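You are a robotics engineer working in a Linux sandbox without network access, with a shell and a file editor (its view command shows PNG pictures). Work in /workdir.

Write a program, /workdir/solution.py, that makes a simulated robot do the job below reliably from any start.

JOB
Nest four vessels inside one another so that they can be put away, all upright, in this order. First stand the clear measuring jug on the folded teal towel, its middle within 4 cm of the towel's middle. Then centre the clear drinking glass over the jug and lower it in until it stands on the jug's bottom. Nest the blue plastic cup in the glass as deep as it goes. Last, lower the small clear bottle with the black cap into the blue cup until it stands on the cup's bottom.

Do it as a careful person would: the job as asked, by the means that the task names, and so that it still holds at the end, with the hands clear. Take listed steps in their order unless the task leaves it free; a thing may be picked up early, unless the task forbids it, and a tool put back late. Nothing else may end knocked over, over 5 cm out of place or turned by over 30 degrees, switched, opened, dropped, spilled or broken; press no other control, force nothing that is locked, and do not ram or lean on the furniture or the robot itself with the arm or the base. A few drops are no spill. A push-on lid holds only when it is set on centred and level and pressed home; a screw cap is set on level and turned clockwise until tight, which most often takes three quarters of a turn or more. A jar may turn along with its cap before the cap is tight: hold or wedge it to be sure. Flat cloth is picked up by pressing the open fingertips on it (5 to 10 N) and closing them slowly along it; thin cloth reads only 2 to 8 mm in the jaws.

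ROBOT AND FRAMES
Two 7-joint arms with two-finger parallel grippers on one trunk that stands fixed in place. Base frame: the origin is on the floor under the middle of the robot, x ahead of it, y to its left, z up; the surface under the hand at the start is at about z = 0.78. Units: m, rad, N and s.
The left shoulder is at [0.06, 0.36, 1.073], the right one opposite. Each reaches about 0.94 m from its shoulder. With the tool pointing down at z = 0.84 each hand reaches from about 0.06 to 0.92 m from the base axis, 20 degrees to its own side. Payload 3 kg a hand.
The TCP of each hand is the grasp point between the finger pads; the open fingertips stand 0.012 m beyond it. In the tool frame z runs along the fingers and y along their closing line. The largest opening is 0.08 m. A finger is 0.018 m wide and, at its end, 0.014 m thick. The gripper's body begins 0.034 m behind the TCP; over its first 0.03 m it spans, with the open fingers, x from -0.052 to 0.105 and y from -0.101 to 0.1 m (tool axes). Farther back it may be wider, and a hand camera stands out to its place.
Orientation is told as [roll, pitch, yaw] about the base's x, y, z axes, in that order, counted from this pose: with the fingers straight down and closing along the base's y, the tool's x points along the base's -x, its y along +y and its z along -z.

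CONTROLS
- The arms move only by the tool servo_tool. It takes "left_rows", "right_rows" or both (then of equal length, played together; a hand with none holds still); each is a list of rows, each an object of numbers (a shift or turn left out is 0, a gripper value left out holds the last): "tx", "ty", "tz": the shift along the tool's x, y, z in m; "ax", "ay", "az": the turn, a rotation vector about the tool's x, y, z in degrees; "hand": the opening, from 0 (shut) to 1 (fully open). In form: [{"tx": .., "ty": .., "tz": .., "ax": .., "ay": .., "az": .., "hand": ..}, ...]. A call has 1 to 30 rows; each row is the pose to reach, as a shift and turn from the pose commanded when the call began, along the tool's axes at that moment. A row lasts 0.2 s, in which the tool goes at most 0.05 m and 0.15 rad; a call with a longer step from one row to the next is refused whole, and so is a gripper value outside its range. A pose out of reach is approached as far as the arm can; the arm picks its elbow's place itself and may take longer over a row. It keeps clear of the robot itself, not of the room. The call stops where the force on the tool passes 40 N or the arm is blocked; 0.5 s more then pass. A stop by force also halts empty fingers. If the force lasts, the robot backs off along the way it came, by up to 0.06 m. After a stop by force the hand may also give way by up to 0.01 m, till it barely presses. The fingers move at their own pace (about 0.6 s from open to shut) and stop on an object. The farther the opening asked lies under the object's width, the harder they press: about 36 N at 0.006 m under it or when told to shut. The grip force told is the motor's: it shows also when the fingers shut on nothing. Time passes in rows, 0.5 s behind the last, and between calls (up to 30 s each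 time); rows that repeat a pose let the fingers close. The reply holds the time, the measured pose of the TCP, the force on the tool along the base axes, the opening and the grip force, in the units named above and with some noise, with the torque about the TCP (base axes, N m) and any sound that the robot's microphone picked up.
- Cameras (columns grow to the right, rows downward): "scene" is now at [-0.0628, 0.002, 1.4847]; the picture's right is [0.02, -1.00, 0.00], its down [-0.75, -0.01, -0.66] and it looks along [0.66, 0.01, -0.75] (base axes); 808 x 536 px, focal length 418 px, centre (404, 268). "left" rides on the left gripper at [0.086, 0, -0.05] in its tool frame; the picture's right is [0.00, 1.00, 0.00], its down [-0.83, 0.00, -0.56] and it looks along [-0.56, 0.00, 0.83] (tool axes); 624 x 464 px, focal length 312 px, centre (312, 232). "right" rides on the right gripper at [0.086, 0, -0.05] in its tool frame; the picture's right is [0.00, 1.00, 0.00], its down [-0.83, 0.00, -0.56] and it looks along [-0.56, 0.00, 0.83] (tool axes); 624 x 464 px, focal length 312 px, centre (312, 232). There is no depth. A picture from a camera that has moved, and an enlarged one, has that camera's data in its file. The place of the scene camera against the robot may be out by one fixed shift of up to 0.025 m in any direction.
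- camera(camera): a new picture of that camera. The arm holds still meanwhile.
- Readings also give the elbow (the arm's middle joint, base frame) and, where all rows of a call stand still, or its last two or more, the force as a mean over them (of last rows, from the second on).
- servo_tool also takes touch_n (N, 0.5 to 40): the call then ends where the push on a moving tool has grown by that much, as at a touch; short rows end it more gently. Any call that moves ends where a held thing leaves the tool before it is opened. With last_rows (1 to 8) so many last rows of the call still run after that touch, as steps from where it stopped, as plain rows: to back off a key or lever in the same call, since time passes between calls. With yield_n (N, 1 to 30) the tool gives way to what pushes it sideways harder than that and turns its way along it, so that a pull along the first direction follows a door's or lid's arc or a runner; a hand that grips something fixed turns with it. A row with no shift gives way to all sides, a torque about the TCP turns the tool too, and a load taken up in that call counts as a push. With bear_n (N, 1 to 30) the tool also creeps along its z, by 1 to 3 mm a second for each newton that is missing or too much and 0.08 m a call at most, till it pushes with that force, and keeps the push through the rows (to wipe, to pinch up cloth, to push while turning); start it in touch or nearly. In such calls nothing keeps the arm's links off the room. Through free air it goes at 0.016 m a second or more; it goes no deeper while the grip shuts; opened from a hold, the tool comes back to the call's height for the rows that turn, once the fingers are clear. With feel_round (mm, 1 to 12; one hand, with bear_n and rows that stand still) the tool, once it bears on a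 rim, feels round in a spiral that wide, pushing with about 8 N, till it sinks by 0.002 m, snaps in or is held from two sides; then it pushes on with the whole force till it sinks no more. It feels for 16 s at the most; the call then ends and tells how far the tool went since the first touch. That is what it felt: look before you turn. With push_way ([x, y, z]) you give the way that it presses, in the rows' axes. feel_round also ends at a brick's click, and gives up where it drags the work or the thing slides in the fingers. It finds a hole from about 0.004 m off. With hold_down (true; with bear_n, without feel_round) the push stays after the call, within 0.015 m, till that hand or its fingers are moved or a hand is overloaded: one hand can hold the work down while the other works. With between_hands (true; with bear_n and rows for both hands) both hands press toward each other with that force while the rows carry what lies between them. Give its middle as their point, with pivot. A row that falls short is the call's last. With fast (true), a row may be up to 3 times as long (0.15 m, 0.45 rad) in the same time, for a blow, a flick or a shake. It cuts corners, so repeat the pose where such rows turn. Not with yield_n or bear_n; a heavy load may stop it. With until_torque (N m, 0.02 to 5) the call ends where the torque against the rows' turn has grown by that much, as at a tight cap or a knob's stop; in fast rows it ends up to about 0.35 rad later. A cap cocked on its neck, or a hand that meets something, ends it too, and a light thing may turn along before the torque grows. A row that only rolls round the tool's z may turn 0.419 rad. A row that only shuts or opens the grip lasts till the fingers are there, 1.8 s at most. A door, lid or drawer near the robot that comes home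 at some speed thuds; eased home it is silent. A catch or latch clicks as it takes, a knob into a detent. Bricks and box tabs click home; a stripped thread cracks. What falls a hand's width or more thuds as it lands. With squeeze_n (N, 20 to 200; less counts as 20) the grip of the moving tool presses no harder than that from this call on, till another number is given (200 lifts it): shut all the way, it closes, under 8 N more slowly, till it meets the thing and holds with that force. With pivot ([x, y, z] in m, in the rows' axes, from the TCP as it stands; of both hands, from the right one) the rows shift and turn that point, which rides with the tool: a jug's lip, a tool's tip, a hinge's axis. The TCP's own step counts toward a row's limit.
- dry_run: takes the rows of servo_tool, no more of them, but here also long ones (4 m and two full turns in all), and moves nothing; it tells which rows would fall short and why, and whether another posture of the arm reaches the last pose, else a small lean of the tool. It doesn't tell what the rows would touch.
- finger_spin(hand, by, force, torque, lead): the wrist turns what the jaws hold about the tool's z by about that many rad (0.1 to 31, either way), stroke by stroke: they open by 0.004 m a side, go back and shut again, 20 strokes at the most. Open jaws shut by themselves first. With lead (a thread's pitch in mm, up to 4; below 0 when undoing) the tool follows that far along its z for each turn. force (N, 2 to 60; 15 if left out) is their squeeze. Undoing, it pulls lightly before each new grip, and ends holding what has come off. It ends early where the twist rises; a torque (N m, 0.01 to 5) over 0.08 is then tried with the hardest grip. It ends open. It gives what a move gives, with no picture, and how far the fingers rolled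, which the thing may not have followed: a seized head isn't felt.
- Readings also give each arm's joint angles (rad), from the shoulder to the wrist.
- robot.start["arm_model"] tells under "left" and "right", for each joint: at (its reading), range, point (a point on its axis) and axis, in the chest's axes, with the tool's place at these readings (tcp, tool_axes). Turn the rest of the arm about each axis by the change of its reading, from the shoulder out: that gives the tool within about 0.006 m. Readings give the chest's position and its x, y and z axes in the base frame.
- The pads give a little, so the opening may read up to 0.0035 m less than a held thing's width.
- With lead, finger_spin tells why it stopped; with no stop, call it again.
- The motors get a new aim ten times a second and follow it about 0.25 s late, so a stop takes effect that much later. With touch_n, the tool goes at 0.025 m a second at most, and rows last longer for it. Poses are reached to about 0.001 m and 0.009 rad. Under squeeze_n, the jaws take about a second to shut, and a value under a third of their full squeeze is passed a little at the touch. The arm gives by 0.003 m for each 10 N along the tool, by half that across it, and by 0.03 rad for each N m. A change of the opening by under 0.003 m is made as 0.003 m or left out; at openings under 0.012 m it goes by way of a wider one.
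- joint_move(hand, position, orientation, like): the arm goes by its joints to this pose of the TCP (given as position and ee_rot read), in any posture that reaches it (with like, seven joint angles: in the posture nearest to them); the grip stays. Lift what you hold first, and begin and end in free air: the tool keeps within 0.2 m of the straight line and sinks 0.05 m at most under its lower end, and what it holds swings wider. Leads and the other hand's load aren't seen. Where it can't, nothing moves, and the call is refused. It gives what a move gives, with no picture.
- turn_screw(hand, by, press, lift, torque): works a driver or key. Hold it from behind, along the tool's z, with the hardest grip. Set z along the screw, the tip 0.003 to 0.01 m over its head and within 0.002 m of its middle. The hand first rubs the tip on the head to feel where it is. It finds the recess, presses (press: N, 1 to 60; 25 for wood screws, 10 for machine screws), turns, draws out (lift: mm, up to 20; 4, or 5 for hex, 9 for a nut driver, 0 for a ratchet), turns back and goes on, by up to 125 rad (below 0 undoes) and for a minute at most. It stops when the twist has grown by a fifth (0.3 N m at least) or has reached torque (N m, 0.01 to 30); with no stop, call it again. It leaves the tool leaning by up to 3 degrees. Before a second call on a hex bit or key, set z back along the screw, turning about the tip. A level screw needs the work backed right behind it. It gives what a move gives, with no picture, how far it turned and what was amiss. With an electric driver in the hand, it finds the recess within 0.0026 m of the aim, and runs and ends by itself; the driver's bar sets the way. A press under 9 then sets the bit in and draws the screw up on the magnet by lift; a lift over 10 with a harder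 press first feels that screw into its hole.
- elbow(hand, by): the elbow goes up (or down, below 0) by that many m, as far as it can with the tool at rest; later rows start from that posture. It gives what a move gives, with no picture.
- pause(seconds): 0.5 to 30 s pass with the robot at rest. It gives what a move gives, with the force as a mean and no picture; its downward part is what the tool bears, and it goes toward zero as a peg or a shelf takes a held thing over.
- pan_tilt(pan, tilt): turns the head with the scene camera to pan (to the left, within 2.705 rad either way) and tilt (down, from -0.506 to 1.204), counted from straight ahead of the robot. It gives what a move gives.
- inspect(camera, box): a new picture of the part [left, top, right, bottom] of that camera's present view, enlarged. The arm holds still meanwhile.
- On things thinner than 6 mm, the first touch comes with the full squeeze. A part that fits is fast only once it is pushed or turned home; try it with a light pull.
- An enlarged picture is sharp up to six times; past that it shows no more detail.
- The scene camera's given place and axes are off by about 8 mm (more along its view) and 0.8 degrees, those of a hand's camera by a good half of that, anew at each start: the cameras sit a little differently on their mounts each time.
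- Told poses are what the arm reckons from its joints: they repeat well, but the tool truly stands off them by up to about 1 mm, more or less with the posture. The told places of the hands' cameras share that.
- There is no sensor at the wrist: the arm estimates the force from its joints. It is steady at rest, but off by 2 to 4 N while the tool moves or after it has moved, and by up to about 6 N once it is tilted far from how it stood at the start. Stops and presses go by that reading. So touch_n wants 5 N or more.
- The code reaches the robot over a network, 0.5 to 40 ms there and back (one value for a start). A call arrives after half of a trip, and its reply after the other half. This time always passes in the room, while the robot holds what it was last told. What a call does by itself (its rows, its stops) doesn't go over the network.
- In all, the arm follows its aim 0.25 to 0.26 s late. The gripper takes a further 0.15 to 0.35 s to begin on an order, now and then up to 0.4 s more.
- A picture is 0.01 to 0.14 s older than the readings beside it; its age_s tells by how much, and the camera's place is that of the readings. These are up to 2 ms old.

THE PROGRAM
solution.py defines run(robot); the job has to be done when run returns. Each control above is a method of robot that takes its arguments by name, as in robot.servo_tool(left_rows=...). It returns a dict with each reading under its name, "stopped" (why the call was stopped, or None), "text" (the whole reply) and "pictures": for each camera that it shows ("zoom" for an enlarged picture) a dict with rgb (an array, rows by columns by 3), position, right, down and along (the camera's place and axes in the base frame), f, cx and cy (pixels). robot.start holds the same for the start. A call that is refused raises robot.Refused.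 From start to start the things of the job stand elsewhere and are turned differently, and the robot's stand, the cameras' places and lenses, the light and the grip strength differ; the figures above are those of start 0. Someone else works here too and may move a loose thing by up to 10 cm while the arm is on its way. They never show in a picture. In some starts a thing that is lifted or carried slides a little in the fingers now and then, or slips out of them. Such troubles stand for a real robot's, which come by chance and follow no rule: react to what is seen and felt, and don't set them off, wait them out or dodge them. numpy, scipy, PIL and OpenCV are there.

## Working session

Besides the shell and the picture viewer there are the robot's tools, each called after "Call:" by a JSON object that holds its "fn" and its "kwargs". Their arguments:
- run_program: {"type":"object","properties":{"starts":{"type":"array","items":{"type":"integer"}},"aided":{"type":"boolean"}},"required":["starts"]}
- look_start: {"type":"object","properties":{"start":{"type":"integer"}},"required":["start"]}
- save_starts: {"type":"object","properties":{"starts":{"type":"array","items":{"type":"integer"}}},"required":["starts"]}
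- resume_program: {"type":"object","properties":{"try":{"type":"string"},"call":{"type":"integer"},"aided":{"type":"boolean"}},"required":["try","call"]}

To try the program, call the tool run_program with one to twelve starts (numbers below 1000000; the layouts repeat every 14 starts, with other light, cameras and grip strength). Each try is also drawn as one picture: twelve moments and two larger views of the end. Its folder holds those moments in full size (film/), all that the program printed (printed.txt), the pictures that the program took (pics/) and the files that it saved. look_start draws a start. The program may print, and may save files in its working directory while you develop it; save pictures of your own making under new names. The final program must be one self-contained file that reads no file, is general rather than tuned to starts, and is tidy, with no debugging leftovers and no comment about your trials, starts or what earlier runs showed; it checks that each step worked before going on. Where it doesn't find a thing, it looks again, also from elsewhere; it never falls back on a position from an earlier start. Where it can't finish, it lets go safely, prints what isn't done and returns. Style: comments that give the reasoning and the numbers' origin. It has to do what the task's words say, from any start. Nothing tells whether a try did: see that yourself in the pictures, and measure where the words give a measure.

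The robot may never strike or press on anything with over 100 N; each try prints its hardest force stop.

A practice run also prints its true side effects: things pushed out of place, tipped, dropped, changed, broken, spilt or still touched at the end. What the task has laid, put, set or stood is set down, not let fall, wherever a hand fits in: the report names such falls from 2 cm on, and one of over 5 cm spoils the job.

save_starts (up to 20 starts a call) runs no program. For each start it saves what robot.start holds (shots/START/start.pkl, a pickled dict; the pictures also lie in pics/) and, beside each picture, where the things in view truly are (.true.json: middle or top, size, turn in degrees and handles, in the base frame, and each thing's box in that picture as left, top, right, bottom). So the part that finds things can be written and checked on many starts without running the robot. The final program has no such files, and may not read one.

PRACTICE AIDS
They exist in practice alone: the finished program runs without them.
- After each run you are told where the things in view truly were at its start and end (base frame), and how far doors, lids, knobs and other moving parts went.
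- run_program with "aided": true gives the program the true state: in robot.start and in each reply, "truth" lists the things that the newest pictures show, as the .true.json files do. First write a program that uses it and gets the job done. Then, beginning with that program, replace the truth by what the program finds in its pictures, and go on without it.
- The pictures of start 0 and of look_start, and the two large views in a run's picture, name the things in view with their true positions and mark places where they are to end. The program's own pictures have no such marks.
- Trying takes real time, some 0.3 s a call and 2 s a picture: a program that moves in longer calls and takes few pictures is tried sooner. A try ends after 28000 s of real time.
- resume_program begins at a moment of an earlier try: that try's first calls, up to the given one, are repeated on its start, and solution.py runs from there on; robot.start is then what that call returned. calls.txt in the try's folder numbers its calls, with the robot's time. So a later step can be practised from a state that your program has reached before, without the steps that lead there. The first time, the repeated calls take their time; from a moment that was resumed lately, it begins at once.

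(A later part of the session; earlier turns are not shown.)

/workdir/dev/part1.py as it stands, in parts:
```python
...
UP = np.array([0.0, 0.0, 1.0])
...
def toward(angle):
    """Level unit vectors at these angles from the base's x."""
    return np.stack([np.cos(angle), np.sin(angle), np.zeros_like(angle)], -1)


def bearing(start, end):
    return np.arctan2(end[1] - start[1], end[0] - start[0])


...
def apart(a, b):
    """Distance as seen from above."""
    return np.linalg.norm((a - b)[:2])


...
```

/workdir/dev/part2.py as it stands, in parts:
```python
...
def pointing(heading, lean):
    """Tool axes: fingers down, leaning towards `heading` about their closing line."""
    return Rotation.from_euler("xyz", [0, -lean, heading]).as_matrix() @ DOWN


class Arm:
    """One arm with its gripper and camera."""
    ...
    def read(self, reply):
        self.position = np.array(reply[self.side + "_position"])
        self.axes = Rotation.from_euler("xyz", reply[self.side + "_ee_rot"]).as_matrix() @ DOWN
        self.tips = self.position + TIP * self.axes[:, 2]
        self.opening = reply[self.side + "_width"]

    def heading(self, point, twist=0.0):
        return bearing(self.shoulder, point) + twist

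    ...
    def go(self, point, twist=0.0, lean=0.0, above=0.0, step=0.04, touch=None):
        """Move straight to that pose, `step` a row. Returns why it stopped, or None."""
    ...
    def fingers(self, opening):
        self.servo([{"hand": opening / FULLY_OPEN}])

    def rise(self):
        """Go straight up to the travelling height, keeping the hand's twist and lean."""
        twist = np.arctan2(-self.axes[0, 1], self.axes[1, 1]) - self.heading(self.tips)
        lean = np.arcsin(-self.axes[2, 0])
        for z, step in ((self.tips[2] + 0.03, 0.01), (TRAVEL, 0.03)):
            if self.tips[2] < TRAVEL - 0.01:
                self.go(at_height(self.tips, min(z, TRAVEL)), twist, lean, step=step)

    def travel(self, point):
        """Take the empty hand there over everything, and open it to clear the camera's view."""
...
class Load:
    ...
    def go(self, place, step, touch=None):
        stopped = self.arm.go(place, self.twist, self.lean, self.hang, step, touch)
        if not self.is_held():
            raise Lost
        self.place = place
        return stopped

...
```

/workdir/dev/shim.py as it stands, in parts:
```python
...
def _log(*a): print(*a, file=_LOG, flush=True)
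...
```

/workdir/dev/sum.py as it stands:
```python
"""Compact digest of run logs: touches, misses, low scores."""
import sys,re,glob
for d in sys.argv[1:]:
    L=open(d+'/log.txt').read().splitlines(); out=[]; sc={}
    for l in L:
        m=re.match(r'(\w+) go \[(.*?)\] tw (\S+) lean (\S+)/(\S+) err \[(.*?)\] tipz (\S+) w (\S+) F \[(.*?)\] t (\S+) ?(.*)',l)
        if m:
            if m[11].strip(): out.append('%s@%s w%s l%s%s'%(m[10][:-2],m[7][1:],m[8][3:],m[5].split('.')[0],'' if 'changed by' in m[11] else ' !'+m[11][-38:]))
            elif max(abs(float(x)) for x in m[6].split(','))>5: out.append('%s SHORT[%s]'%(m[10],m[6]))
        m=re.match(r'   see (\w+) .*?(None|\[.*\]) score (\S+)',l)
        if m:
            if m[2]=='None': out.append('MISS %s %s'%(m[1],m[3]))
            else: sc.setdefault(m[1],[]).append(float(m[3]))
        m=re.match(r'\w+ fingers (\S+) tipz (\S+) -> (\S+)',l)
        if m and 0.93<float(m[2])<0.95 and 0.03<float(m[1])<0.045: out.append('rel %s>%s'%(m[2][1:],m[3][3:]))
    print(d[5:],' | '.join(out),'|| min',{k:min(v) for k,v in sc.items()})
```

```bash
cd /workdir && python3 dev/sum.py runs/014_*; grep -n -A14 "see bottle 1 0.13" runs/014_start23/log.txt | cut -c1-200 | head -30; cat > dev/last.py <<'EOF'
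import sys,glob,cv2,numpy as np
g=[]
for d in sys.argv[1:]:
    fs=sorted(f for f in glob.glob(d+'/pics/*.png') if 'scene' not in f)
    im=cv2.imread(fs[-2])[20:380,132:492].copy(); cv2.putText(im,d.split('/')[-1],(5,18),0,0.6,(0,0,255),2); g.append(im)
while len(g)%5: g.append(np.zeros_like(g[0]))
cv2.imwrite('/tmp/m1.png',np.vstack([np.hstack(g[k:k+5]) for k in range(0,len(g),5)]))
EOF
python3 dev/last.py runs/014_*
```

```text
014_start16 38@.9375 w596 l0 | 78@.9538 w513 l0 | 114@.9434 w375 l1 | 145@.9391 w317 l0 | rel .9420>359 || min {'jug': 0.52, 'glass': 0.57, 'cup': 0.67, 'bottle': 0.82, 'towel': 0.65}
014_start17 38@.9381 w598 l0 | 78@.9527 w497 l0 | 112@.9427 w364 l0 | 142@.9390 w32 l0 | rel .9414>349 || min {'jug': 0.43, 'glass': 0.61, 'cup': 0.7, 'bottle': 0.83, 'towel': 0.66}
014_start18 41@.9383 w59 l0 | 85@.9532 w504 l0 | 126@.9437 w367 l0 | 158@.9394 w317 l0 | rel .9418>349 || min {'jug': 0.5, 'glass': 0.57, 'cup': 0.71, 'bottle': 0.8, 'towel': 0.72}
014_start20 41@.9389 w579 l0 | 82@.9533 w5 l0 | MISS cup 0.07 | 123@.9423 w363 l0 | 154@.9386 w318 l0 | rel .9413>351 | rel .9424>364 || min {'jug': 0.48, 'glass': 0.56, 'cup': 0.62, 'bottle': 0.82, 'towel': 0.61}
014_start21 40@.9382 w589 l0 | 80@.9522 w502 l0 | 113@.9426 w365 l0 | 144@.9389 w317 l0 | rel .9414>346 || min {'jug': 0.57, 'glass': 0.59, 'cup': 0.72, 'bottle': 0.84, 'towel': 0.63}
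014_start22 37@.9384 w573 l1 | 78@.9538 w501 l8 | 113@.9462 w369 l7 | 143@.9419 w318 l7 | rel .9449>36 || min {'jug': 0.54, 'glass': 0.57, 'cup': 0.64, 'bottle': 0.8, 'towel': 0.63}
014_start23 37@.9385 w585 l0 | 77@.9533 w502 l2 | 113@.9447 w372 l2 | 131@.9530 w l0 !ld thing left the tool; the commanded  | MISS bottle 0.27 | MISS bottle 0.40 | MISS bottle 0.34 | MISS bottle 0.37 | MISS bottle 0.28 || min {'jug': 0.47, 'glass': 0.59, 'cup': 0.66, 'bottle': 0.88, 'towel': 0.57}
014_start24 38@.9381 w595 l0 | 77@.9537 w493 l4 | 111@.9437 w362 l4 | 140@.9397 w32 l3 | rel .9429>355 || min {'jug': 0.53, 'glass': 0.58, 'cup': 0.72, 'bottle': 0.86, 'towel': 0.56}
014_start25 40@.9379 w581 l0 | 81@.9529 w496 l5 | 118@.9444 w366 l4 | 149@.9409 w318 l4 | rel .9438>359 || min {'jug': 0.48, 'glass': 0.61, 'cup': 0.73, 'bottle': 0.81, 'towel': 0.61}
014_start27 40@.9382 w597 l2 | 81@.9537 w498 l0 | 116@.9421 w361 l0 | 146@.9395 w319 l0 | rel .9418>353 || min {'jug': 0.58, 'glass': 0.61, 'cup': 0.66, 'bottle': 0.83, 'towel': 0.53}
116:   see bottle 1 0.13 [0.6618, -0.3505, 0.861] score 0.96
117-right go [0.6618, -0.3505, 0.906] tw 0 lean 0.5/0.5 err [-0.1, 0.4, 0.1] tipz 0.9061 w 0.0802 F [-0.7, 1.2, 0.4] t 124.9 
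118-   picture right
119-   see bottle 1 0.02 [0.6616, -0.3506, 0.861] score 0.95
120-right fingers 0.05 tipz 0.9060 -> 0.0502 F [-0.7, 1.3, 0.1] t 126.1 
121-right go [0.6616, -0.3506, 0.873] tw 0 lean 0.5/0.5 err [0.1, -0.4, 0.1] tipz 0.8731 w 0.0502 F [0.7, -0.5, 0.3] t 127.0 
122-right go [0.6616, -0.3506, 0.853] tw 0 lean 0.5/0.5 err [0.1, -0.6, 0.0] tipz 0.8530 w 0.0502 F [-0.2, 1.0, 1.1] t 128.3 
123-   picture right
124-   see bottle 1 0.02 [0.6619, -0.3503, 0.861] score 0.88
125-right fingers 0.0 tipz 0.8530 -> 0.0319 F [-0.2, 1.5, 0.9] t 130.0 
126-right go [0.6616, -0.3506, 1.002] tw 0 lean 0.5/0.5 err [0.1, 0.0, -122.0] tipz 0.9530 w 0.0 F [1.4, -0.5, 2.1] t 131.4 (right hand): the held thing left the tool; the commanded 
127-right go [0.6617, -0.3506, 0.983] tw -0 lean 0.6/0.6 err [0.1, 0.0, -0.0] tipz 0.9830 w 0.0 F [-0.1, 0.1, 1.0] t 132.7 
128-right go [0.6618, -0.3506, 1.03] tw -0 lean 0.6/0.6 err [-0.2, 0.0, 0.5] tipz 1.0305 w 0.0 F [-0.8, -1.0, 0.7] t 133.6 
129-right go [0.7235, 0.083, 1.03] tw 0 lean 0.0/5.0 err [0.3, -0.1, 2.2] tipz 1.0323 w 0.0 F [0.3, 0.1, -0.4] t 136.3 
130-right fingers 0.08 tipz 1.0313 -> 0.0802 F [0.2, 0.6, 0.6] t 137.9 
--
143:   see bottle 1 0.13 None score 0.40
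144-left go [0.62, 0.2, 1.16] tw 0 lean 0.0/0.0 err [-0.4, -0.5, 0.0] tipz 1.1600 w 0.0802 F [-0.5, 0.8, -1.8] t 144.7 
145-   picture left
146-left go [0.62, 0.35, 1.16] tw 0 lean 0.0/0.0 err [0.5, -0.5, 0.0] tipz 1.1600 w 0.0802 F [1.2, 2.5, -0.8] t 146.8 
147-   picture left
148-left go [0.62, 0.5, 1.16] tw 0 lean 0.0/0.0 err [0.2, 0.3, 0.3] tipz 1.1603 w 0.0802 F [1.3, 0.5, -0.7] t 148.1 
149-   picture left
150-right go [0.62, -0.2, 1.16] tw 0 lean 0.0/0.0 err [0.1, 0.3, -0.1] tipz 1.1599 w 0.0802 F [-0.3, -1.3, 0.4] t 150.0 
151-   picture right
152-right go [0.62, -0.35, 1.16] tw 0 lean 0.0/0.0 err [-0.1, 0.4, 0.2] tipz 1.1602 w 0.0802 F [-1.2, 0.4, 1.2] t 151.4 
153-   picture right
154-right go [0.62, -0.5, 1.16] tw 0 lean 0.0/0.0 err [0.1, 0.2, 1.1] tipz 1.1611 w 0.0802 F [1.2, 0.7, 1.3] t 152.7 
155-   picture right
156-   see bottle 6 (0.25, 0.7) None score 0.34
```

View /tmp/m1.png

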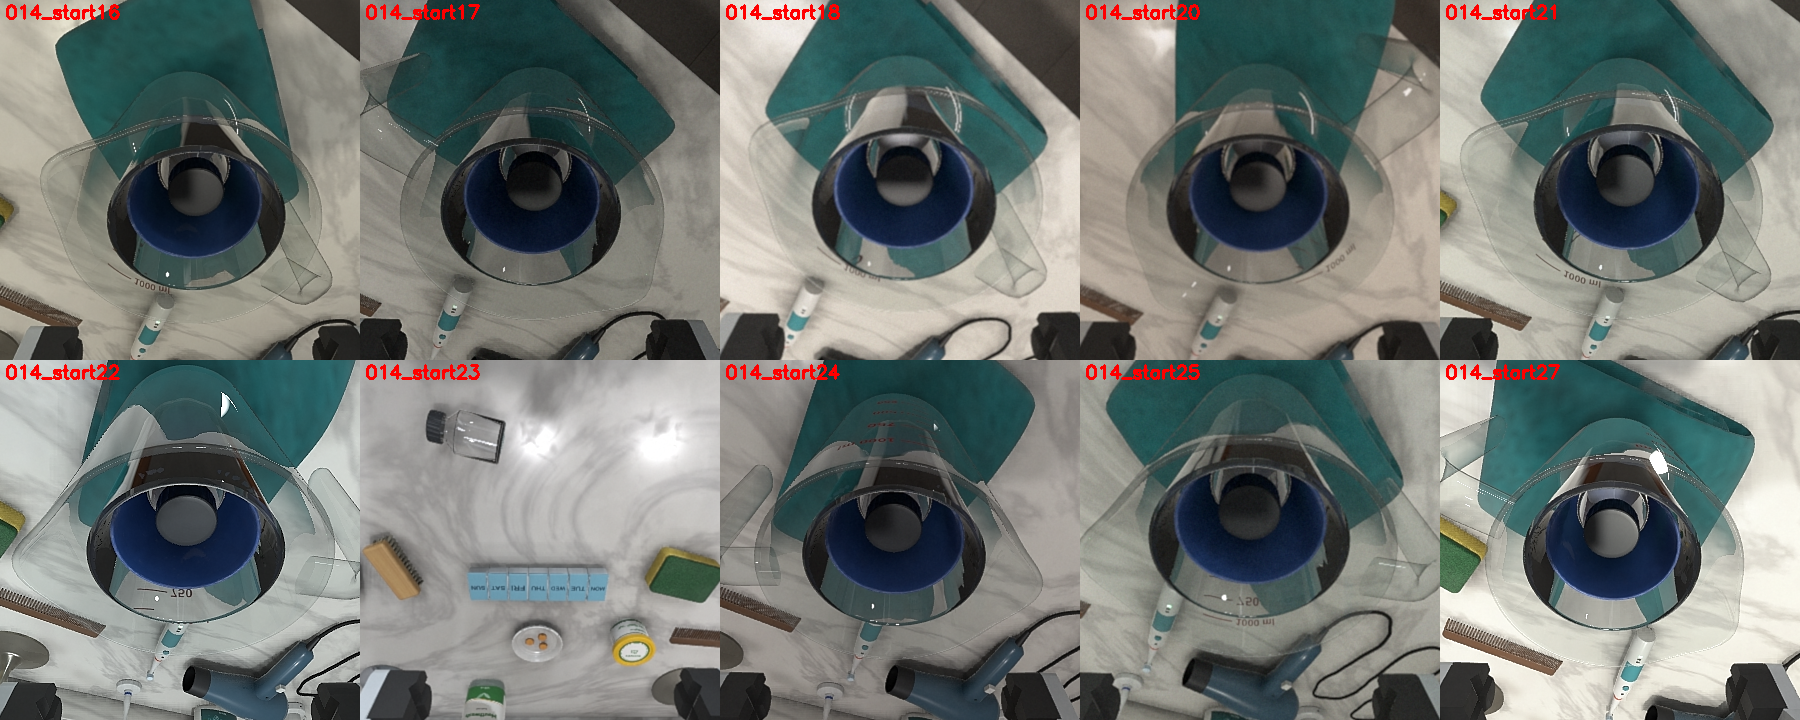

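```bash
cd /workdir && grep -n " 1\(2[6-9]\|3[0-3]\)\.[0-9] s" runs/014_start23/calls.txt | tr '\n' ';'; grep -l "left the tool" runs/*/log.txt runs/*/printed.txt 2>/dev/null; grep -h -B3 -A2 "left the tool\|SLIP" runs/00[3-8]*/log.txt runs/00[3-8]*/printed.txt 2>/dev/null | cut -c1-200 | head -50
```

```text
85:85 126.1 s servo_tool;86:86 127.0 s servo_tool;87:87 128.3 s servo_tool;88:88 128.3 s camera;89:89 130.0 s servo_tool;90:90 131.4 s servo_tool;91:91 132.7 s servo_tool;92:92 133.6 s servo_tool;runs/007_start0/log.txt
runs/007_start4/log.txt
runs/014_start23/log.txt
runs/004_start0/printed.txt
     jughover measuring jug [0.685, 0.391, 0.852] yaw -56.0 tilt 0
left to [0.6301 0.3714 0.8995] err [ 0.3 -0.  -0.2] F [-1.3, 0.2, -1.0] w 0.04 t 42.5 
grip 0.0 0.0044 36.0 [-0.6, 0.0, -1.3] t 43.6 None
left to [0.6301 0.3714 0.9795] err [-0.3 -0.1  0. ] F [-0.6, 1.3, -0.5] w 0.0 t 45.3 stopped in row 4 (left hand): the held thing left the tool; the commanded pose is now the 
     juglift measuring jug [0.592, 0.327, 0.848] yaw -32.0 tilt 80
SLIP
grip 0.03 0.0299 0.1 [-0.6, 1.3, -0.5] t 46.7 None
left to [0.6299 0.3713 1.0795] err [-0.2  0.4 -0. ] F [0.0, 1.7, -1.0] w 0.0299 t 47.8 
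--
     jughover measuring jug [0.732, 0.373, 0.852] yaw 113.0 tilt 0
left to [0.6857 0.3376 0.8995] err [ 0.2 -0.6  0.2] F [-1.2, 1.1, 2.1] w 0.04 t 38.7 
grip 0.0 0.0047 22.0 [-1.3, 1.5, 2.3] t 39.8 None
left to [0.6857 0.3376 0.9795] err [-0.3 -0.6  0.5] F [-0.1, -0.4, 1.0] w 0.0 t 41.4 stopped in row 4 (left hand): the held thing left the tool; the commanded pose is now the 
     juglift measuring jug [0.626, 0.369, 0.835] yaw 103.0 tilt 87
SLIP
grip 0.03 0.0299 0.1 [-0.2, -0.3, 0.8] t 42.5 None
left to [0.6854 0.337  1.0801] err [-0.5  0.8 -0.1] F [-1.7, 1.2, -3.1] w 0.0299 t 43.6 
--
grip 0.02 0.0202 0.1 [-2.8, -1.5, -1.2] None
grip 0.01 0.0101 0.2 [-2.7, -1.6, -1.1] None
grip 0.0 0.0046 36.4 [-2.2, -1.5, -0.9] None
STOP stopped in row 4 (left hand): the held thing left the tool; the commanded pose is now the measured one
left to [0.6288 0.3706 1.0075] at [0.6289 0.371  0.9842] rot [0.073, 0.002, -0.977] F [-0.4, 2.2, -0.3] w 0.0 27.5 t 9.0 []
    measuring jug [0.665, 0.368, 0.857] yaw -57.0 tilt 8 [0.772, 0.941]
```

```bash
cd /workdir && cat > solution.py <<'EOF'
import numpy as np
def run(robot):
    def show(tag, r):
        print(tag, 'tipz %.4f' % (r['right_position'][2]-0.012), 'w', r['right_width'], 'ff', r['right_finger_force'], r['t'], (r['stopped'] or '')[:70], r.get('sound'))
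        return r
    def truth():
        r = robot.camera(camera='right'); t = r['truth']; t = t['things'] if isinstance(t, dict) else t
        print('    ', [(x['centre'], x['tilt'], x['size']) for x in t if x['name'] in ('travel bottle',)])
    S = lambda **k: robot.servo_tool(right_rows=[k])
    show('down', S(tz=0.005)); show('shut', S(hand=0)); truth()
    for k in range(8):
        r = show('up', S(tz=-0.02)); truth()
        if r['right_width'] < 0.02: break
    robot.pause(seconds=2); truth()
EOF
```

```text
(no output)
```

Call:
{"fn": "resume_program", "kwargs": {"try": "runs/014_start23", "call": 88, "aided": true}}

```text
start 23: the program ran to its end; ended at 140 s after 21 calls; force stops 0; side effects: travel bottle/cap is still touched; picture: runs/015_start23/film.png
truly, at the start (base frame, m): measuring jug middle [0.687, 0.424, 0.852], turned -161.0 degrees; folded hand towel middle [0.733, 0.097, 0.807], turned 63.0 degrees; tooth glass middle [0.757, -0.197, 0.845], turned 51.0 degrees; plastic cup middle [0.811, -0.364, 0.83], turned 46.0 degrees; travel bottle middle [0.66, -0.35, 0.819], turned 180.0 degrees; travel bottle cap middle [0.66, -0.35, 0.854], turned 180.0 degrees
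truly, at the end (base frame, m): measuring jug middle [0.709, 0.087, 0.908], turned 165.0 degrees; folded hand towel middle [0.733, 0.097, 0.807], turned 63.0 degrees; tooth glass middle [0.722, 0.08, 0.904], turned 70.0 degrees; plastic cup middle [0.722, 0.08, 0.9], turned 72.0 degrees; travel bottle middle [0.658, -0.35, 0.979], turned -180.0 degrees; travel bottle cap middle [0.658, -0.352, 1.014], turned -180.0 degrees; thursday lid middle [0.897, -0.35, 0.806], turned to -0.0 degrees (shut 0.0, open 115.0); friday lid middle [0.897, -0.38, 0.806], turned to -0.0 degrees (shut 0.0, open 115.0); wednesday lid middle [0.897, -0.32, 0.806], turned to -0.0 degrees (shut 0.0, open 115.0); saturday lid middle [0.897, -0.41, 0.806], turned to -0.0 degrees (shut 0.0, open 115.0); tuesday lid middle [0.897, -0.29, 0.806], turned to -0.0 degrees (shut 0.0, open 115.0); sunday lid middle [0.897, -0.44, 0.806], turned to -0.0 degrees (shut 0.0, open 115.0); monday lid middle [0.897, -0.26, 0.806], turned to -0.0 degrees (shut 0.0, open 115.0); weekly pill box middle [0.9, -0.35, 0.792], turned 180.0 degrees; nail brush middle [0.87, -0.56, 0.797], turned -160.0 degrees; sponge middle [0.88, -0.13, 0.796]
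truly, parts that move: dryer switch slides from 0 (shut) to 12 (open) mm: 0 at the start, 0 to 0 on the way, 0 at the end; left top drawer slides from 0 (shut) to 380 (open) mm: 0 at the start, 0 to 0 on the way, 0 at the end; monday lid turns from 0 (shut) to 115 (open) degrees: -0 at the start, -0 to -0 on the way, -0 at the end; tuesday lid turns from 0 (shut) to 115 (open) degrees: -0 at the start, -0 to -0 on the way, -0 at the end; wednesday lid turns from 0 (shut) to 115 (open) degrees: -0 at the start, -0 to -0 on the way, -0 at the end; thursday lid turns from 0 (shut) to 115 (open) degrees: -0 at the start, -0 to -0 on the way, -0 at the end; friday lid turns from 0 (shut) to 115 (open) degrees: -0 at the start, -0 to -0 on the way, -0 at the end; saturday lid turns from 0 (shut) to 115 (open) degrees: -0 at the start, -0 to -0 on the way, -0 at the end
down tipz 0.8483 w 0.0502 ff 0.1 129.0  None
shut tipz 0.8480 w 0.0319 ff 34.1 130.6  None
     [([0.66, -0.351, 0.819], 1, [0.048, 0.048, 0.078])]
up tipz 0.8684 w 0.0319 ff 33.1 131.5  None
     [([0.66, -0.35, 0.84], 2, [0.048, 0.048, 0.078])]
up tipz 0.8883 w 0.0319 ff 34.3 132.4  None
     [([0.66, -0.35, 0.86], 2, [0.048, 0.048, 0.078])]
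up tipz 0.9081 w 0.0319 ff 33.9 133.1  None
     [([0.66, -0.35, 0.879], 2, [0.048, 0.048, 0.078])]
up tipz 0.9285 w 0.0319 ff 34.2 134.0  None
     [([0.659, -0.35, 0.9], 2, [0.048, 0.048, 0.078])]
up tipz 0.9482 w 0.0319 ff 33.8 134.7  None
     [([0.659, -0.351, 0.919], 2, [0.048, 0.048, 0.078])]
up tipz 0.9676 w 0.0319 ff 33.3 135.5  None
     [([0.658, -0.35, 0.939], 2, [0.048, 0.048, 0.078])]
up tipz 0.9881 w 0.0319 ff 33.9 136.4  None
     [([0.659, -0.35, 0.959], 2, [0.048, 0.048, 0.078])]
up tipz 1.0084 w 0.0319 ff 34.0 137.3  None
     [([0.658, -0.35, 0.98], 2, [0.048, 0.048, 0.078])]
     [([0.658, -0.35, 0.979], 2, [0.048, 0.048, 0.078])]
```

```bash
cd /workdir && cp solution.py /tmp/exp.py && sed -i "s/show('down', S(tz=0.005)); //; s/, x\['size'\])/)/" solution.py
```

```text
(no output)
```

Call:
{"fn": "resume_program", "kwargs": {"try": "runs/014_start23", "call": 88, "aided": true}}

```text
start 23: the program ran to its end; ended at 138 s after 20 calls; force stops 0; side effects: travel bottle/cap is still touched; picture: runs/016_start23/film.png
truly, at the start (base frame, m): measuring jug middle [0.687, 0.424, 0.852], turned -161.0 degrees; folded hand towel middle [0.733, 0.097, 0.807], turned 63.0 degrees; tooth glass middle [0.757, -0.197, 0.845], turned 51.0 degrees; plastic cup middle [0.811, -0.364, 0.83], turned 46.0 degrees; travel bottle middle [0.66, -0.35, 0.819], turned 180.0 degrees; travel bottle cap middle [0.66, -0.35, 0.854], turned 180.0 degrees
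truly, at the end (base frame, m): measuring jug middle [0.709, 0.087, 0.908], turned 165.0 degrees; folded hand towel middle [0.733, 0.097, 0.807], turned 63.0 degrees; tooth glass middle [0.722, 0.08, 0.904], turned 70.0 degrees; plastic cup middle [0.722, 0.08, 0.9], turned 72.0 degrees; travel bottle middle [0.658, -0.351, 0.979], turned -180.0 degrees; travel bottle cap middle [0.658, -0.351, 1.014], turned -180.0 degrees; thursday lid middle [0.897, -0.35, 0.806], turned to -0.0 degrees (shut 0.0, open 115.0); friday lid middle [0.897, -0.38, 0.806], turned to -0.0 degrees (shut 0.0, open 115.0); wednesday lid middle [0.897, -0.32, 0.806], turned to -0.0 degrees (shut 0.0, open 115.0); saturday lid middle [0.897, -0.41, 0.806], turned to -0.0 degrees (shut 0.0, open 115.0); tuesday lid middle [0.897, -0.29, 0.806], turned to -0.0 degrees (shut 0.0, open 115.0); sunday lid middle [0.897, -0.44, 0.806], turned to -0.0 degrees (shut 0.0, open 115.0); monday lid middle [0.897, -0.26, 0.806], turned to -0.0 degrees (shut 0.0, open 115.0); weekly pill box middle [0.9, -0.35, 0.792], turned 180.0 degrees; nail brush middle [0.87, -0.56, 0.797], turned -160.0 degrees; sponge middle [0.88, -0.13, 0.796]
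truly, parts that move: thursday lid turns from 0 (shut) to 115 (open) degrees: -0 at the start, -0 to -0 on the way, -0 at the end; friday lid turns from 0 (shut) to 115 (open) degrees: -0 at the start, -0 to -0 on the way, -0 at the end; wednesday lid turns from 0 (shut) to 115 (open) degrees: -0 at the start, -0 to -0 on the way, -0 at the end; saturday lid turns from 0 (shut) to 115 (open) degrees: -0 at the start, -0 to -0 on the way, -0 at the end; tuesday lid turns from 0 (shut) to 115 (open) degrees: -0 at the start, -0 to -0 on the way, -0 at the end; sunday lid turns from 0 (shut) to 115 (open) degrees: -0 at the start, -0 to -0 on the way, -0 at the end; monday lid turns from 0 (shut) to 115 (open) degrees: -0 at the start, -0 to -0 on the way, -0 at the end; right top drawer slides from 0 (shut) to 380 (open) mm: 0 at the start, 0 to 0 on the way, 0 at the end
shut tipz 0.8530 w 0.0319 ff 34.3 129.9  None
     [([0.66, -0.351, 0.819], 1)]
up tipz 0.8732 w 0.0319 ff 34.1 130.6  None
     [([0.66, -0.351, 0.839], 1)]
up tipz 0.8928 w 0.0319 ff 34.2 131.4  None
     [([0.66, -0.351, 0.859], 1)]
up tipz 0.9126 w 0.0319 ff 34.0 132.1  None
     [([0.659, -0.351, 0.879], 1)]
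up tipz 0.9323 w 0.0319 ff 34.3 132.8  None
     [([0.659, -0.35, 0.899], 1)]
up tipz 0.9528 w 0.0319 ff 34.0 133.7  None
     [([0.659, -0.35, 0.919], 1)]
up tipz 0.9725 w 0.0319 ff 33.6 134.4  None
     [([0.659, -0.35, 0.939], 1)]
up tipz 0.9925 w 0.0319 ff 34.0 135.1  None
     [([0.658, -0.351, 0.959], 1)]
up tipz 1.0131 w 0.0319 ff 34.2 135.8  None
     [([0.658, -0.351, 0.979], 1)]
     [([0.658, -0.351, 0.979], 1)]
```

```bash
cd /workdir && tail -n 3 runs/014_start23/calls.txt; cat > dev/exp1.py <<'EOF'

import pickle
T = {}
N = [0]
def shot(arm, name):
    r = arm.robot.camera(camera=arm.side); t = r['truth']
    for x in (t['things'] if isinstance(t, dict) else t): T[x['name']] = x
    N[0] += 1
    pickle.dump(dict(pic=r['pictures'][arm.side], truth=dict(T), side=arm.side), open(f'{N[0]:02d}_{name}.pkl', 'wb'))
    b, c = np.array(T['travel bottle']['centre']), np.array(T['travel bottle cap']['centre'])
    _log('     ', name, b, c, 'tilt', T['travel bottle']['tilt'])
    return c, bearing(b, c)
wrap = lambda a: (a + np.pi) % (2 * np.pi) - np.pi
def run(robot):
    arm = Arm(robot, 'right'); home = np.array([0.66, -0.35, 0.78])
    def views():
        for y in (0.2, 0.35, 0.5):
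            arm.travel(np.array([0.62, -y, 1.16])); cap, u = shot(arm, 'survey')
        arm.go(cap + UP * 0.16); cap, u = shot(arm, 'above')
        return cap, u
    for target, u2 in ((home + [0.08, 0.12, 0], 0.1), (home + [-0.04, -0.1, 0], 3.0), (home + [0.1, -0.05, 0], 2.2), (home, np.pi / 2)):
        cap, u = views()
        t0 = (u - arm.heading(cap) + np.pi / 2) % np.pi - np.pi / 2
        arm.go(cap + UP * 0.06, t0); shot(arm, 'hover')
        arm.fingers(0.06)
        arm.go(cap - UP * 0.01 + 0.002 * toward(u), t0, step=0.01, touch=9); arm.fingers(0)
        arm.go(cap + UP * 0.03, t0, step=0.02); shot(arm, 'held')
        t1 = wrap(arm.heading(cap, t0) + u2 - u - arm.heading(target))
        arm.go(target + UP * 0.054, 0.0)
        arm.go(target + UP * 0.054, t1)
        arm.go(target + UP * 0.004, t1, step=0.004, touch=7); arm.fingers(0.06); shot(arm, 'laid')
        arm.go(target + UP * 0.12, t1); arm.go(target + UP * 0.2)
    cap, u = views()
    t0 = wrap(u - arm.heading(cap)); lean = np.radians(-40)
    z = pointing(u, lean)[:, 2]
    arm.go(cap - 0.06 * z, t0, lean); shot(arm, 'tilted'); arm.fingers(0.06)
    arm.go(cap + 0.009 * z + 0.002 * toward(u), t0, lean, step=0.01, touch=9); arm.fingers(0); shot(arm, 'tiltheld')
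    arm.go(home + UP * 0.11, t0, lean, step=0.02); shot(arm, 'lifted')
    arm.go(home + UP * 0.11, 0, lean + np.pi / 2); shot(arm, 'upright')
    arm.go(home + UP * 0.06, 0, lean + np.pi / 2, step=0.004, touch=7); shot(arm, 'down')
    arm.fingers(0.06); arm.rise(); arm.travel(home + UP * 0.2); shot(arm, 'end')
EOF
cat dev/part1.py dev/part2.py dev/shim.py dev/exp1.py > solution.py
```

```text
135 179.6 s camera
136 183.5 s servo_tool
137 185.7 s servo_tool
```

Call:
{"fn": "resume_program", "kwargs": {"try": "runs/014_start23", "call": 137, "aided": true}}

```text
start 23: the program ran to its end; ended at 342 s after 126 calls; force stops 9, the hardest at 59 N; side effects: tooth glass tipped; beaker tipped; travel bottle tipped; jug tipped; towel spare was pushed out of place; picture: runs/017_start23/film.png
truly, at the start (base frame, m): measuring jug middle [0.687, 0.424, 0.852], turned -161.0 degrees; folded hand towel middle [0.733, 0.097, 0.807], turned 63.0 degrees; tooth glass middle [0.757, -0.197, 0.845], turned 51.0 degrees; plastic cup middle [0.811, -0.364, 0.83], turned 46.0 degrees; travel bottle middle [0.66, -0.35, 0.819], turned 180.0 degrees; travel bottle cap middle [0.66, -0.35, 0.854], turned 180.0 degrees
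truly, at the end (base frame, m): measuring jug middle [0.704, -0.208, 0.831], turned 151.0 degrees; folded hand towel middle [0.801, -0.016, 0.807], turned 78.0 degrees; tooth glass middle [0.679, -0.289, 0.819], turned 162.0 degrees; plastic cup middle [0.587, -0.385, 0.812], turned 164.0 degrees; travel bottle middle [0.594, -0.498, 0.804], turned 162.0 degrees; travel bottle cap middle [0.583, -0.531, 0.804], turned 162.0 degrees; thursday lid middle [0.897, -0.35, 0.806], turned to -0.0 degrees (shut 0.0, open 115.0); wednesday lid middle [0.897, -0.32, 0.806], turned to -0.0 degrees (shut 0.0, open 115.0); friday lid middle [0.897, -0.38, 0.806], turned to -0.0 degrees (shut 0.0, open 115.0); tuesday lid middle [0.897, -0.29, 0.806], turned to -0.0 degrees (shut 0.0, open 115.0); saturday lid middle [0.897, -0.41, 0.806], turned to -0.0 degrees (shut 0.0, open 115.0); monday lid middle [0.897, -0.26, 0.806], turned to -0.0 degrees (shut 0.0, open 115.0); sunday lid middle [0.897, -0.44, 0.806], turned to -0.0 degrees (shut 0.0, open 115.0); weekly pill box middle [0.9, -0.35, 0.792], turned 180.0 degrees; nail brush middle [0.87, -0.56, 0.797], turned -160.0 degrees; sponge middle [0.919, -0.11, 0.796]
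truly, parts that move: thursday lid turns from 0 (shut) to 115 (open) degrees: -0 at the start, -0 to -0 on the way, -0 at the end; friday lid turns from 0 (shut) to 115 (open) degrees: -0 at the start, -0 to -0 on the way, -0 at the end; wednesday lid turns from 0 (shut) to 115 (open) degrees: -0 at the start, -0 to -0 on the way, -0 at the end; saturday lid turns from 0 (shut) to 115 (open) degrees: -0 at the start, -0 to -0 on the way, -0 at the end; tuesday lid turns from 0 (shut) to 115 (open) degrees: -0 at the start, -0 to -0 on the way, -0 at the end; sunday lid turns from 0 (shut) to 115 (open) degrees: -0 at the start, -0 to -0 on the way, -0 at the end; monday lid turns from 0 (shut) to 115 (open) degrees: -0 at the start, -0 to -0 on the way, -0 at the end; dryer switch slides from 0 (shut) to 12 (open) mm: 0 at the start, 0 to 0 on the way, 0 at the end
```

```bash
cd /workdir && cut -c1-200 runs/017_start23/log.txt | head -75
```

```text
right go [0.62, -0.2, 1.16] tw 0 lean 0.0/0.0 err [-0.4, -0.9, -0.4] tipz 1.1596 w 0.0802 F [1.1, -1.3, 0.2] t 188.3 
      survey [0.72  0.077 0.893] [0.72  0.077 0.928] tilt 0
right go [0.62, -0.35, 1.16] tw 0 lean 0.0/0.0 err [-0.4, 1.5, 0.2] tipz 1.1602 w 0.0802 F [0.1, 1.1, 0.0] t 190.4 
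      survey [0.72  0.077 0.893] [0.72  0.077 0.928] tilt 0
right go [0.62, -0.5, 1.16] tw 0 lean 0.0/0.0 err [0.1, -0.7, 0.0] tipz 1.1600 w 0.0802 F [-0.3, -0.7, 1.0] t 191.9 
      survey [0.72  0.077 0.893] [0.72  0.077 0.928] tilt 0
right go [0.72, 0.077, 1.088] tw 0 lean 0.0/7.5 err [-0.5, 1.8, 1.9] tipz 1.0899 w 0.0802 F [1.1, 0.5, 0.4] t 195.5 
      above [0.72  0.077 0.893] [0.72  0.077 0.928] tilt 0
right go [0.72, 0.077, 0.988] tw -34 lean 0.0/1.5 err [0.9, -0.9, 0.0] tipz 0.9880 w 0.0802 F [0.8, -1.4, 1.8] t 197.0 
      hover [0.72  0.077 0.893] [0.72  0.077 0.928] tilt 0
right fingers 0.06 tipz 0.9878 -> 0.06 F [0.9, -1.0, 1.2] t 198.1 
right go [0.722, 0.077, 0.918] tw -34 lean 0.0/0.0 err [-1.2, -0.7, 52.3] tipz 0.9703 w 0.06 F [1.8, -1.3, 2.8] t 199.9 (right hand): the force on the tool changed by as much as 
right fingers 0.0 tipz 0.9696 -> 0.0 F [2.1, -0.9, 2.3] t 201.4 
right go [0.72, 0.077, 0.958] tw -34 lean 0.0/0.0 err [-0.1, -0.1, 0.4] tipz 0.9584 w 0.0 F [0.7, -0.1, 2.3] t 202.9 
      held [0.721 0.097 0.893] [0.721 0.097 0.928] tilt 0
right go [0.74, -0.23, 0.834] tw 0 lean 0.0/0.0 err [-8.0, 204.1, 113.9] tipz 0.9479 w 0.0099 F [-1.1, 1.0, 5.2] t 204.3 (right hand): the force on the tool passed its limit at 49
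right go [0.74, -0.23, 0.834] tw -5 lean 0.0/0.0 err [-2.6, 162.3, 114.7] tipz 0.9488 w 0.0 F [-0.8, -0.3, 7.0] t 205.3 (right hand): the force on the tool passed its limit at 56
right go [0.74, -0.23, 0.784] tw -5 lean 0.0/0.0 err [-2.0, 155.9, 163.9] tipz 0.9479 w 0.0 F [-1.1, 1.0, 4.0] t 206.5 (right hand): the force on the tool changed by as much as 
right fingers 0.06 tipz 0.9498 -> 0.0346 F [-1.0, 1.2, 6.5] t 212.0 
      laid [ 0.735 -0.052  0.902] [ 0.736 -0.063  0.935] tilt 18
right go [0.74, -0.23, 0.9] tw -5 lean 0.0/0.0 err [4.3, 87.4, 52.6] tipz 0.9526 w 0.035 F [0.6, -1.0, 3.6] t 213.3 (right hand): the force on the tool passed its limit at 55
right go [0.74, -0.23, 0.98] tw 0 lean 0.0/0.0 err [-1.8, 0.4, -4.0] tipz 0.9760 w 0.035 F [1.1, 0.0, 0.5] t 215.2 
right go [0.7382, -0.2296, 1.006] tw 0 lean 0.1/0.1 err [0.2, -1.2, 0.1] tipz 1.0061 w 0.035 F [0.1, 0.3, 1.0] t 217.2 
right go [0.7384, -0.2308, 1.03] tw 0 lean 0.1/0.1 err [-0.3, 0.5, -0.5] tipz 1.0295 w 0.035 F [-0.4, -0.3, 0.6] t 218.1 
right go [0.62, -0.2, 1.16] tw 0 lean 0.0/0.0 err [1.5, -0.5, 1.1] tipz 1.1611 w 0.035 F [-0.1, -1.5, 1.4] t 220.3 
right fingers 0.08 tipz 1.1609 -> 0.0802 F [0.2, -0.8, 0.8] t 222.6 
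      survey [ 0.742 -0.221  0.894] [ 0.742 -0.22   0.929] tilt 1
right go [0.62, -0.35, 1.16] tw 0 lean 0.0/0.0 err [0.0, -0.3, 0.3] tipz 1.1603 w 0.0802 F [0.5, -2.0, -0.2] t 223.9 
      survey [ 0.742 -0.221  0.894] [ 0.742 -0.22   0.929] tilt 1
right go [0.62, -0.5, 1.16] tw 0 lean 0.0/0.0 err [0.8, 0.2, 0.0] tipz 1.1600 w 0.0802 F [0.2, -1.2, 0.6] t 226.0 
      survey [ 0.742 -0.221  0.894] [ 0.742 -0.22   0.929] tilt 1
right go [0.742, -0.22, 1.089] tw 0 lean 0.0/0.0 err [0.3, -0.8, 0.2] tipz 1.0892 w 0.0802 F [0.6, -0.2, 0.2] t 228.8 
      above [ 0.742 -0.221  0.894] [ 0.742 -0.22   0.929] tilt 1
right go [0.742, -0.22, 0.989] tw 78 lean 0.0/0.0 err [-0.6, 1.1, -0.2] tipz 0.9888 w 0.0802 F [0.7, -0.7, -0.4] t 232.1 
      hover [ 0.742 -0.221  0.894] [ 0.742 -0.22   0.929] tilt 1
right fingers 0.06 tipz 0.9888 -> 0.06 F [0.7, -0.6, -0.4] t 233.2 
right go [0.742, -0.218, 0.919] tw 78 lean 0.0/0.0 err [-0.7, -0.7, 52.0] tipz 0.9710 w 0.06 F [-0.3, -0.2, 1.0] t 235.0 (right hand): the force on the tool changed by as much as 
right fingers 0.0 tipz 0.9703 -> 0.0 F [-0.1, 0.7, -0.1] t 236.3 
right go [0.742, -0.22, 0.959] tw 78 lean 0.0/0.0 err [-0.3, -0.4, 0.1] tipz 0.9591 w 0.0 F [0.0, 0.4, 1.1] t 237.0 
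      held [ 0.742 -0.221  0.894] [ 0.742 -0.22   0.929] tilt 1
right go [0.62, -0.45, 0.834] tw 0 lean 0.0/0.0 err [0.9, -0.4, -0.3] tipz 0.8337 w 0.0 F [0.5, 1.6, 1.5] t 240.1 
right go [0.62, -0.45, 0.834] tw -179 lean 0.0/0.0 err [0.5, 0.1, -0.3] tipz 0.8337 w 0.0 F [2.2, -0.2, 0.8] t 245.9 
right go [0.62, -0.45, 0.784] tw -179 lean 0.0/0.0 err [1.1, 2.0, 49.0] tipz 0.8330 w 0.0 F [2.3, 0.3, 1.1] t 247.4 
right fingers 0.06 tipz 0.8329 -> 0.0597 F [2.4, -0.4, 1.4] t 248.7 
      laid [ 0.734 -0.278  0.814] [ 0.705 -0.298  0.813] tilt 91
right go [0.62, -0.45, 0.9] tw -179 lean 0.0/0.0 err [1.1, 2.0, -67.0] tipz 0.8330 w 0.0597 F [2.6, -0.2, 1.5] t 249.4 
right go [0.62, -0.45, 0.98] tw 0 lean 0.0/0.0 err [-0.3, -0.1, 0.0] tipz 0.9800 w 0.0597 F [-0.4, -0.3, -0.4] t 254.1 
right go [0.6198, -0.4501, 1.01] tw 0 lean 0.2/0.2 err [-0.7, -0.0, -0.4] tipz 1.0096 w 0.0597 F [0.1, 0.6, 1.4] t 255.4 
right go [0.619, -0.4501, 1.03] tw 0 lean 0.2/0.2 err [0.5, 0.3, 0.1] tipz 1.0301 w 0.0597 F [-0.4, -0.4, 0.3] t 256.1 
right go [0.62, -0.2, 1.16] tw 0 lean 0.0/0.0 err [1.6, 0.0, 1.2] tipz 1.1612 w 0.0597 F [1.3, -0.1, 0.8] t 258.2 
right fingers 0.08 tipz 1.1610 -> 0.0794 F [1.1, -0.2, 0.5] t 259.3 
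      survey [ 0.734 -0.278  0.814] [ 0.705 -0.298  0.813] tilt 91
right go [0.62, -0.35, 1.16] tw 0 lean 0.0/0.0 err [-0.9, -1.2, 0.1] tipz 1.1601 w 0.0794 F [1.9, -1.3, 2.0] t 260.6 
      survey [ 0.734 -0.278  0.814] [ 0.705 -0.298  0.813] tilt 91
right go [0.62, -0.5, 1.16] tw 0 lean 0.0/0.0 err [-0.4, 0.7, 0.2] tipz 1.1602 w 0.0794 F [0.3, 1.8, 1.8] t 262.0 
      survey [ 0.734 -0.278  0.814] [ 0.705 -0.298  0.813] tilt 91
right go [0.705, -0.298, 0.973] tw 0 lean 0.0/0.0 err [0.7, -0.7, -1.5] tipz 0.9715 w 0.0794 F [1.3, -1.3, 1.8] t 264.1 
      above [ 0.734 -0.278  0.814] [ 0.705 -0.298  0.813] tilt 91
right go [0.705, -0.298, 0.873] tw 29 lean 0.0/0.0 err [-0.6, -1.0, 51.3] tipz 0.9243 w 0.0794 F [-0.7, -0.5, 1.4] t 265.3 (right hand): the force on the tool passed its limit at 43
      hover [ 0.734 -0.278  0.813] [ 0.705 -0.298  0.813] tilt 91
right fingers 0.06 tipz 0.9235 -> 0.0597 F [-0.6, -0.7, 0.2] t 266.4 
right go [0.7034, -0.2991, 0.803] tw 29 lean 0.0/0.0 err [0.7, 0.4, 84.6] tipz 0.8876 w 0.0597 F [0.4, -1.7, 2.2] t 268.7 (right hand): the force on the tool changed by as much as 
right fingers 0.0 tipz 0.8942 -> 0.0 F [0.6, -1.2, 13.9] t 270.2 
right go [0.705, -0.298, 0.843] tw 29 lean 0.0/0.0 err [3.9, -1.9, 51.2] tipz 0.8942 w 0.0004 F [1.7, 0.3, 5.7] t 271.1 (right hand): the force on the tool passed its limit at 59
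      held [ 0.729 -0.274  0.814] [ 0.701 -0.294  0.813] tilt 91
right go [0.76, -0.4, 0.834] tw 0 lean 0.0/0.0 err [-29.4, 71.5, 57.4] tipz 0.8914 w 0.0 F [1.5, -1.4, 0.4] t 272.1 (right hand): the force on the tool passed its limit at 55
right go [0.76, -0.4, 0.834] tw -51 lean 0.0/0.0 err [1.0, 2.1, 3.0] tipz 0.8370 w 0.0 F [0.1, 0.2, 1.9] t 274.4 
right go [0.76, -0.4, 0.784] tw -51 lean 0.0/0.0 err [-0.7, 0.1, -0.6] tipz 0.7834 w 0.0 F [0.4, -0.8, -0.4] t 277.7 
right fingers 0.06 tipz 0.7843 -> 0.06 F [-0.4, -1.9, 0.0] t 279.4 
      laid [ 0.7   -0.246  0.813] [ 0.67  -0.264  0.812] tilt 91
right go [0.76, -0.4, 0.9] tw -51 lean 0.0/0.0 err [0.1, -0.1, 0.0] tipz 0.9000 w 0.06 F [1.6, -0.9, 0.9] t 280.7 
right go [0.76, -0.4, 0.98] tw 0 lean 0.0/0.0 err [0.3, -0.6, -0.6] tipz 0.9794 w 0.06 F [0.3, -0.9, 0.5] t 282.6 
right go [0.7603, -0.4006, 1.0094] tw 0 lean 0.2/0.2 err [0.1, 0.3, 0.2] tipz 1.0096 w 0.06 F [1.0, -0.9, 0.2] t 283.9 
right go [0.7604, -0.4002, 1.03] tw 0 lean 0.2/0.2 err [-0.9, -0.6, -0.4] tipz 1.0296 w 0.06 F [0.9, -0.7, 0.2] t 284.6 
right go [0.62, -0.2, 1.16] tw 0 lean 0.0/0.0 err [-0.4, -0.9, 1.1] tipz 1.1611 w 0.06 F [-0.2, -1.6, 0.8] t 286.5 
```

View /workdir/runs/017_start23/film.png

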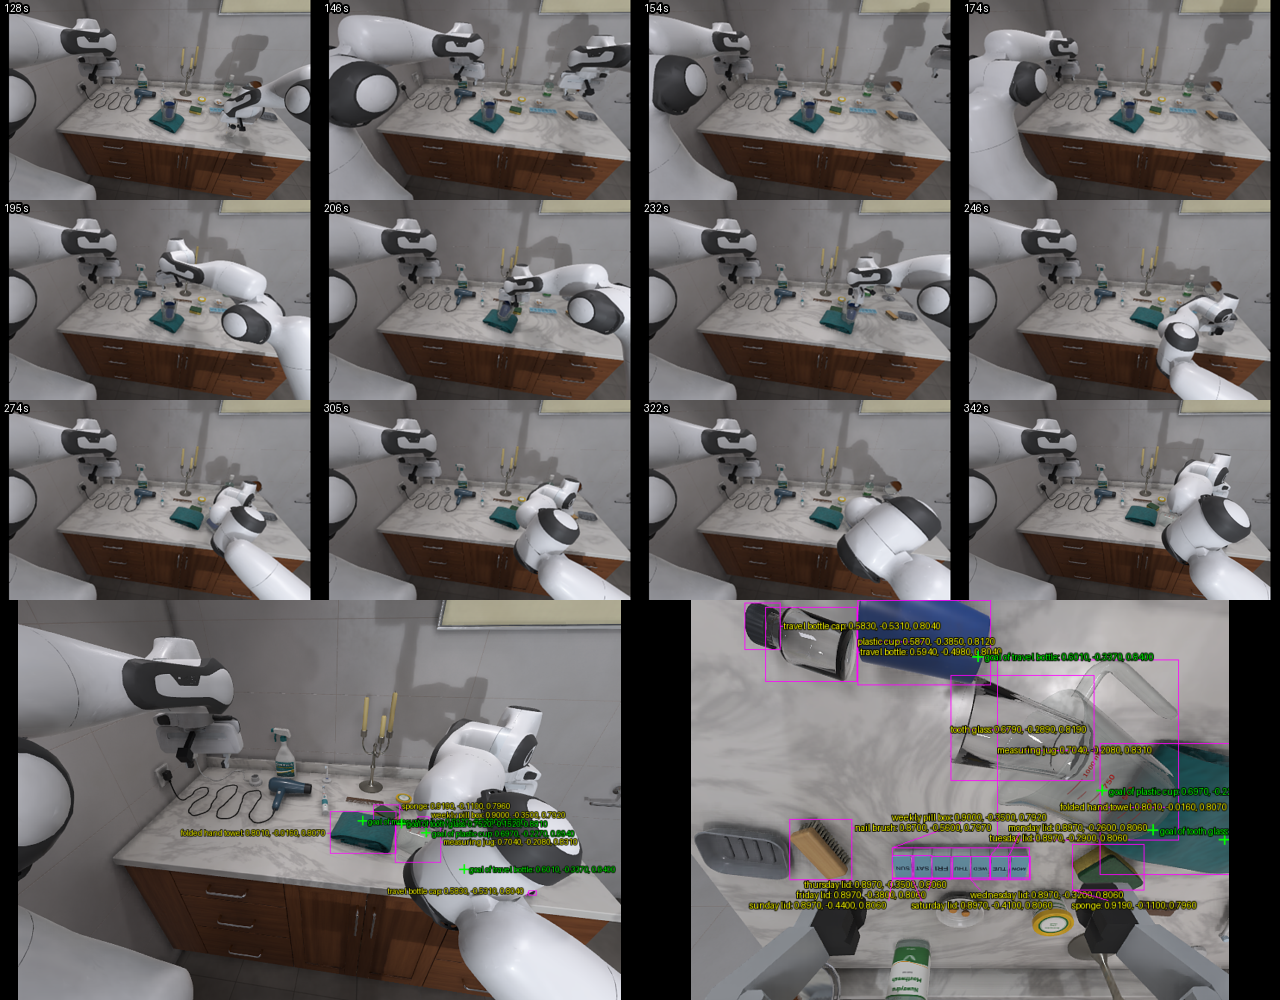

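```bash
cd /workdir && python3 - <<'EOF'
s=open('dev/exp1.py').read()
s=s.replace("""    def views():
""","""    go = arm.go
    def guarded(*a, **k):
        st = go(*a, **k); assert not st or k.get('touch'), st; return st
    arm.go = guarded
    arm.go(home + UP * 0.11); arm.go(home + UP * 0.085, 0, np.radians(45), step=0.02)
    arm.fingers(0.06); robot.pause(seconds=3); arm.rise()
    def views():
""").replace("""        return cap, u
    for""","""        assert cap[2] < 0.81 and apart(cap, home) < 0.2
        return cap, u
    for""").replace("home + [0.08, 0.12, 0]","home + [0.08, 0.08, 0]")
s=s.replace("""        t1 = wrap(arm.heading(cap, t0) + u2 - u - arm.heading(target))
""","""        t1 = wrap(arm.heading(cap, t0) + u2 - u - arm.heading(target))
        if abs(t1) > 2.1: t1 = np.sign(t1) * 2.1
""")
open('dev/exp1.py','w').write(s)
EOF
cat dev/part1.py dev/part2.py dev/shim.py dev/exp1.py > solution.py
```

```text
(no output)
```

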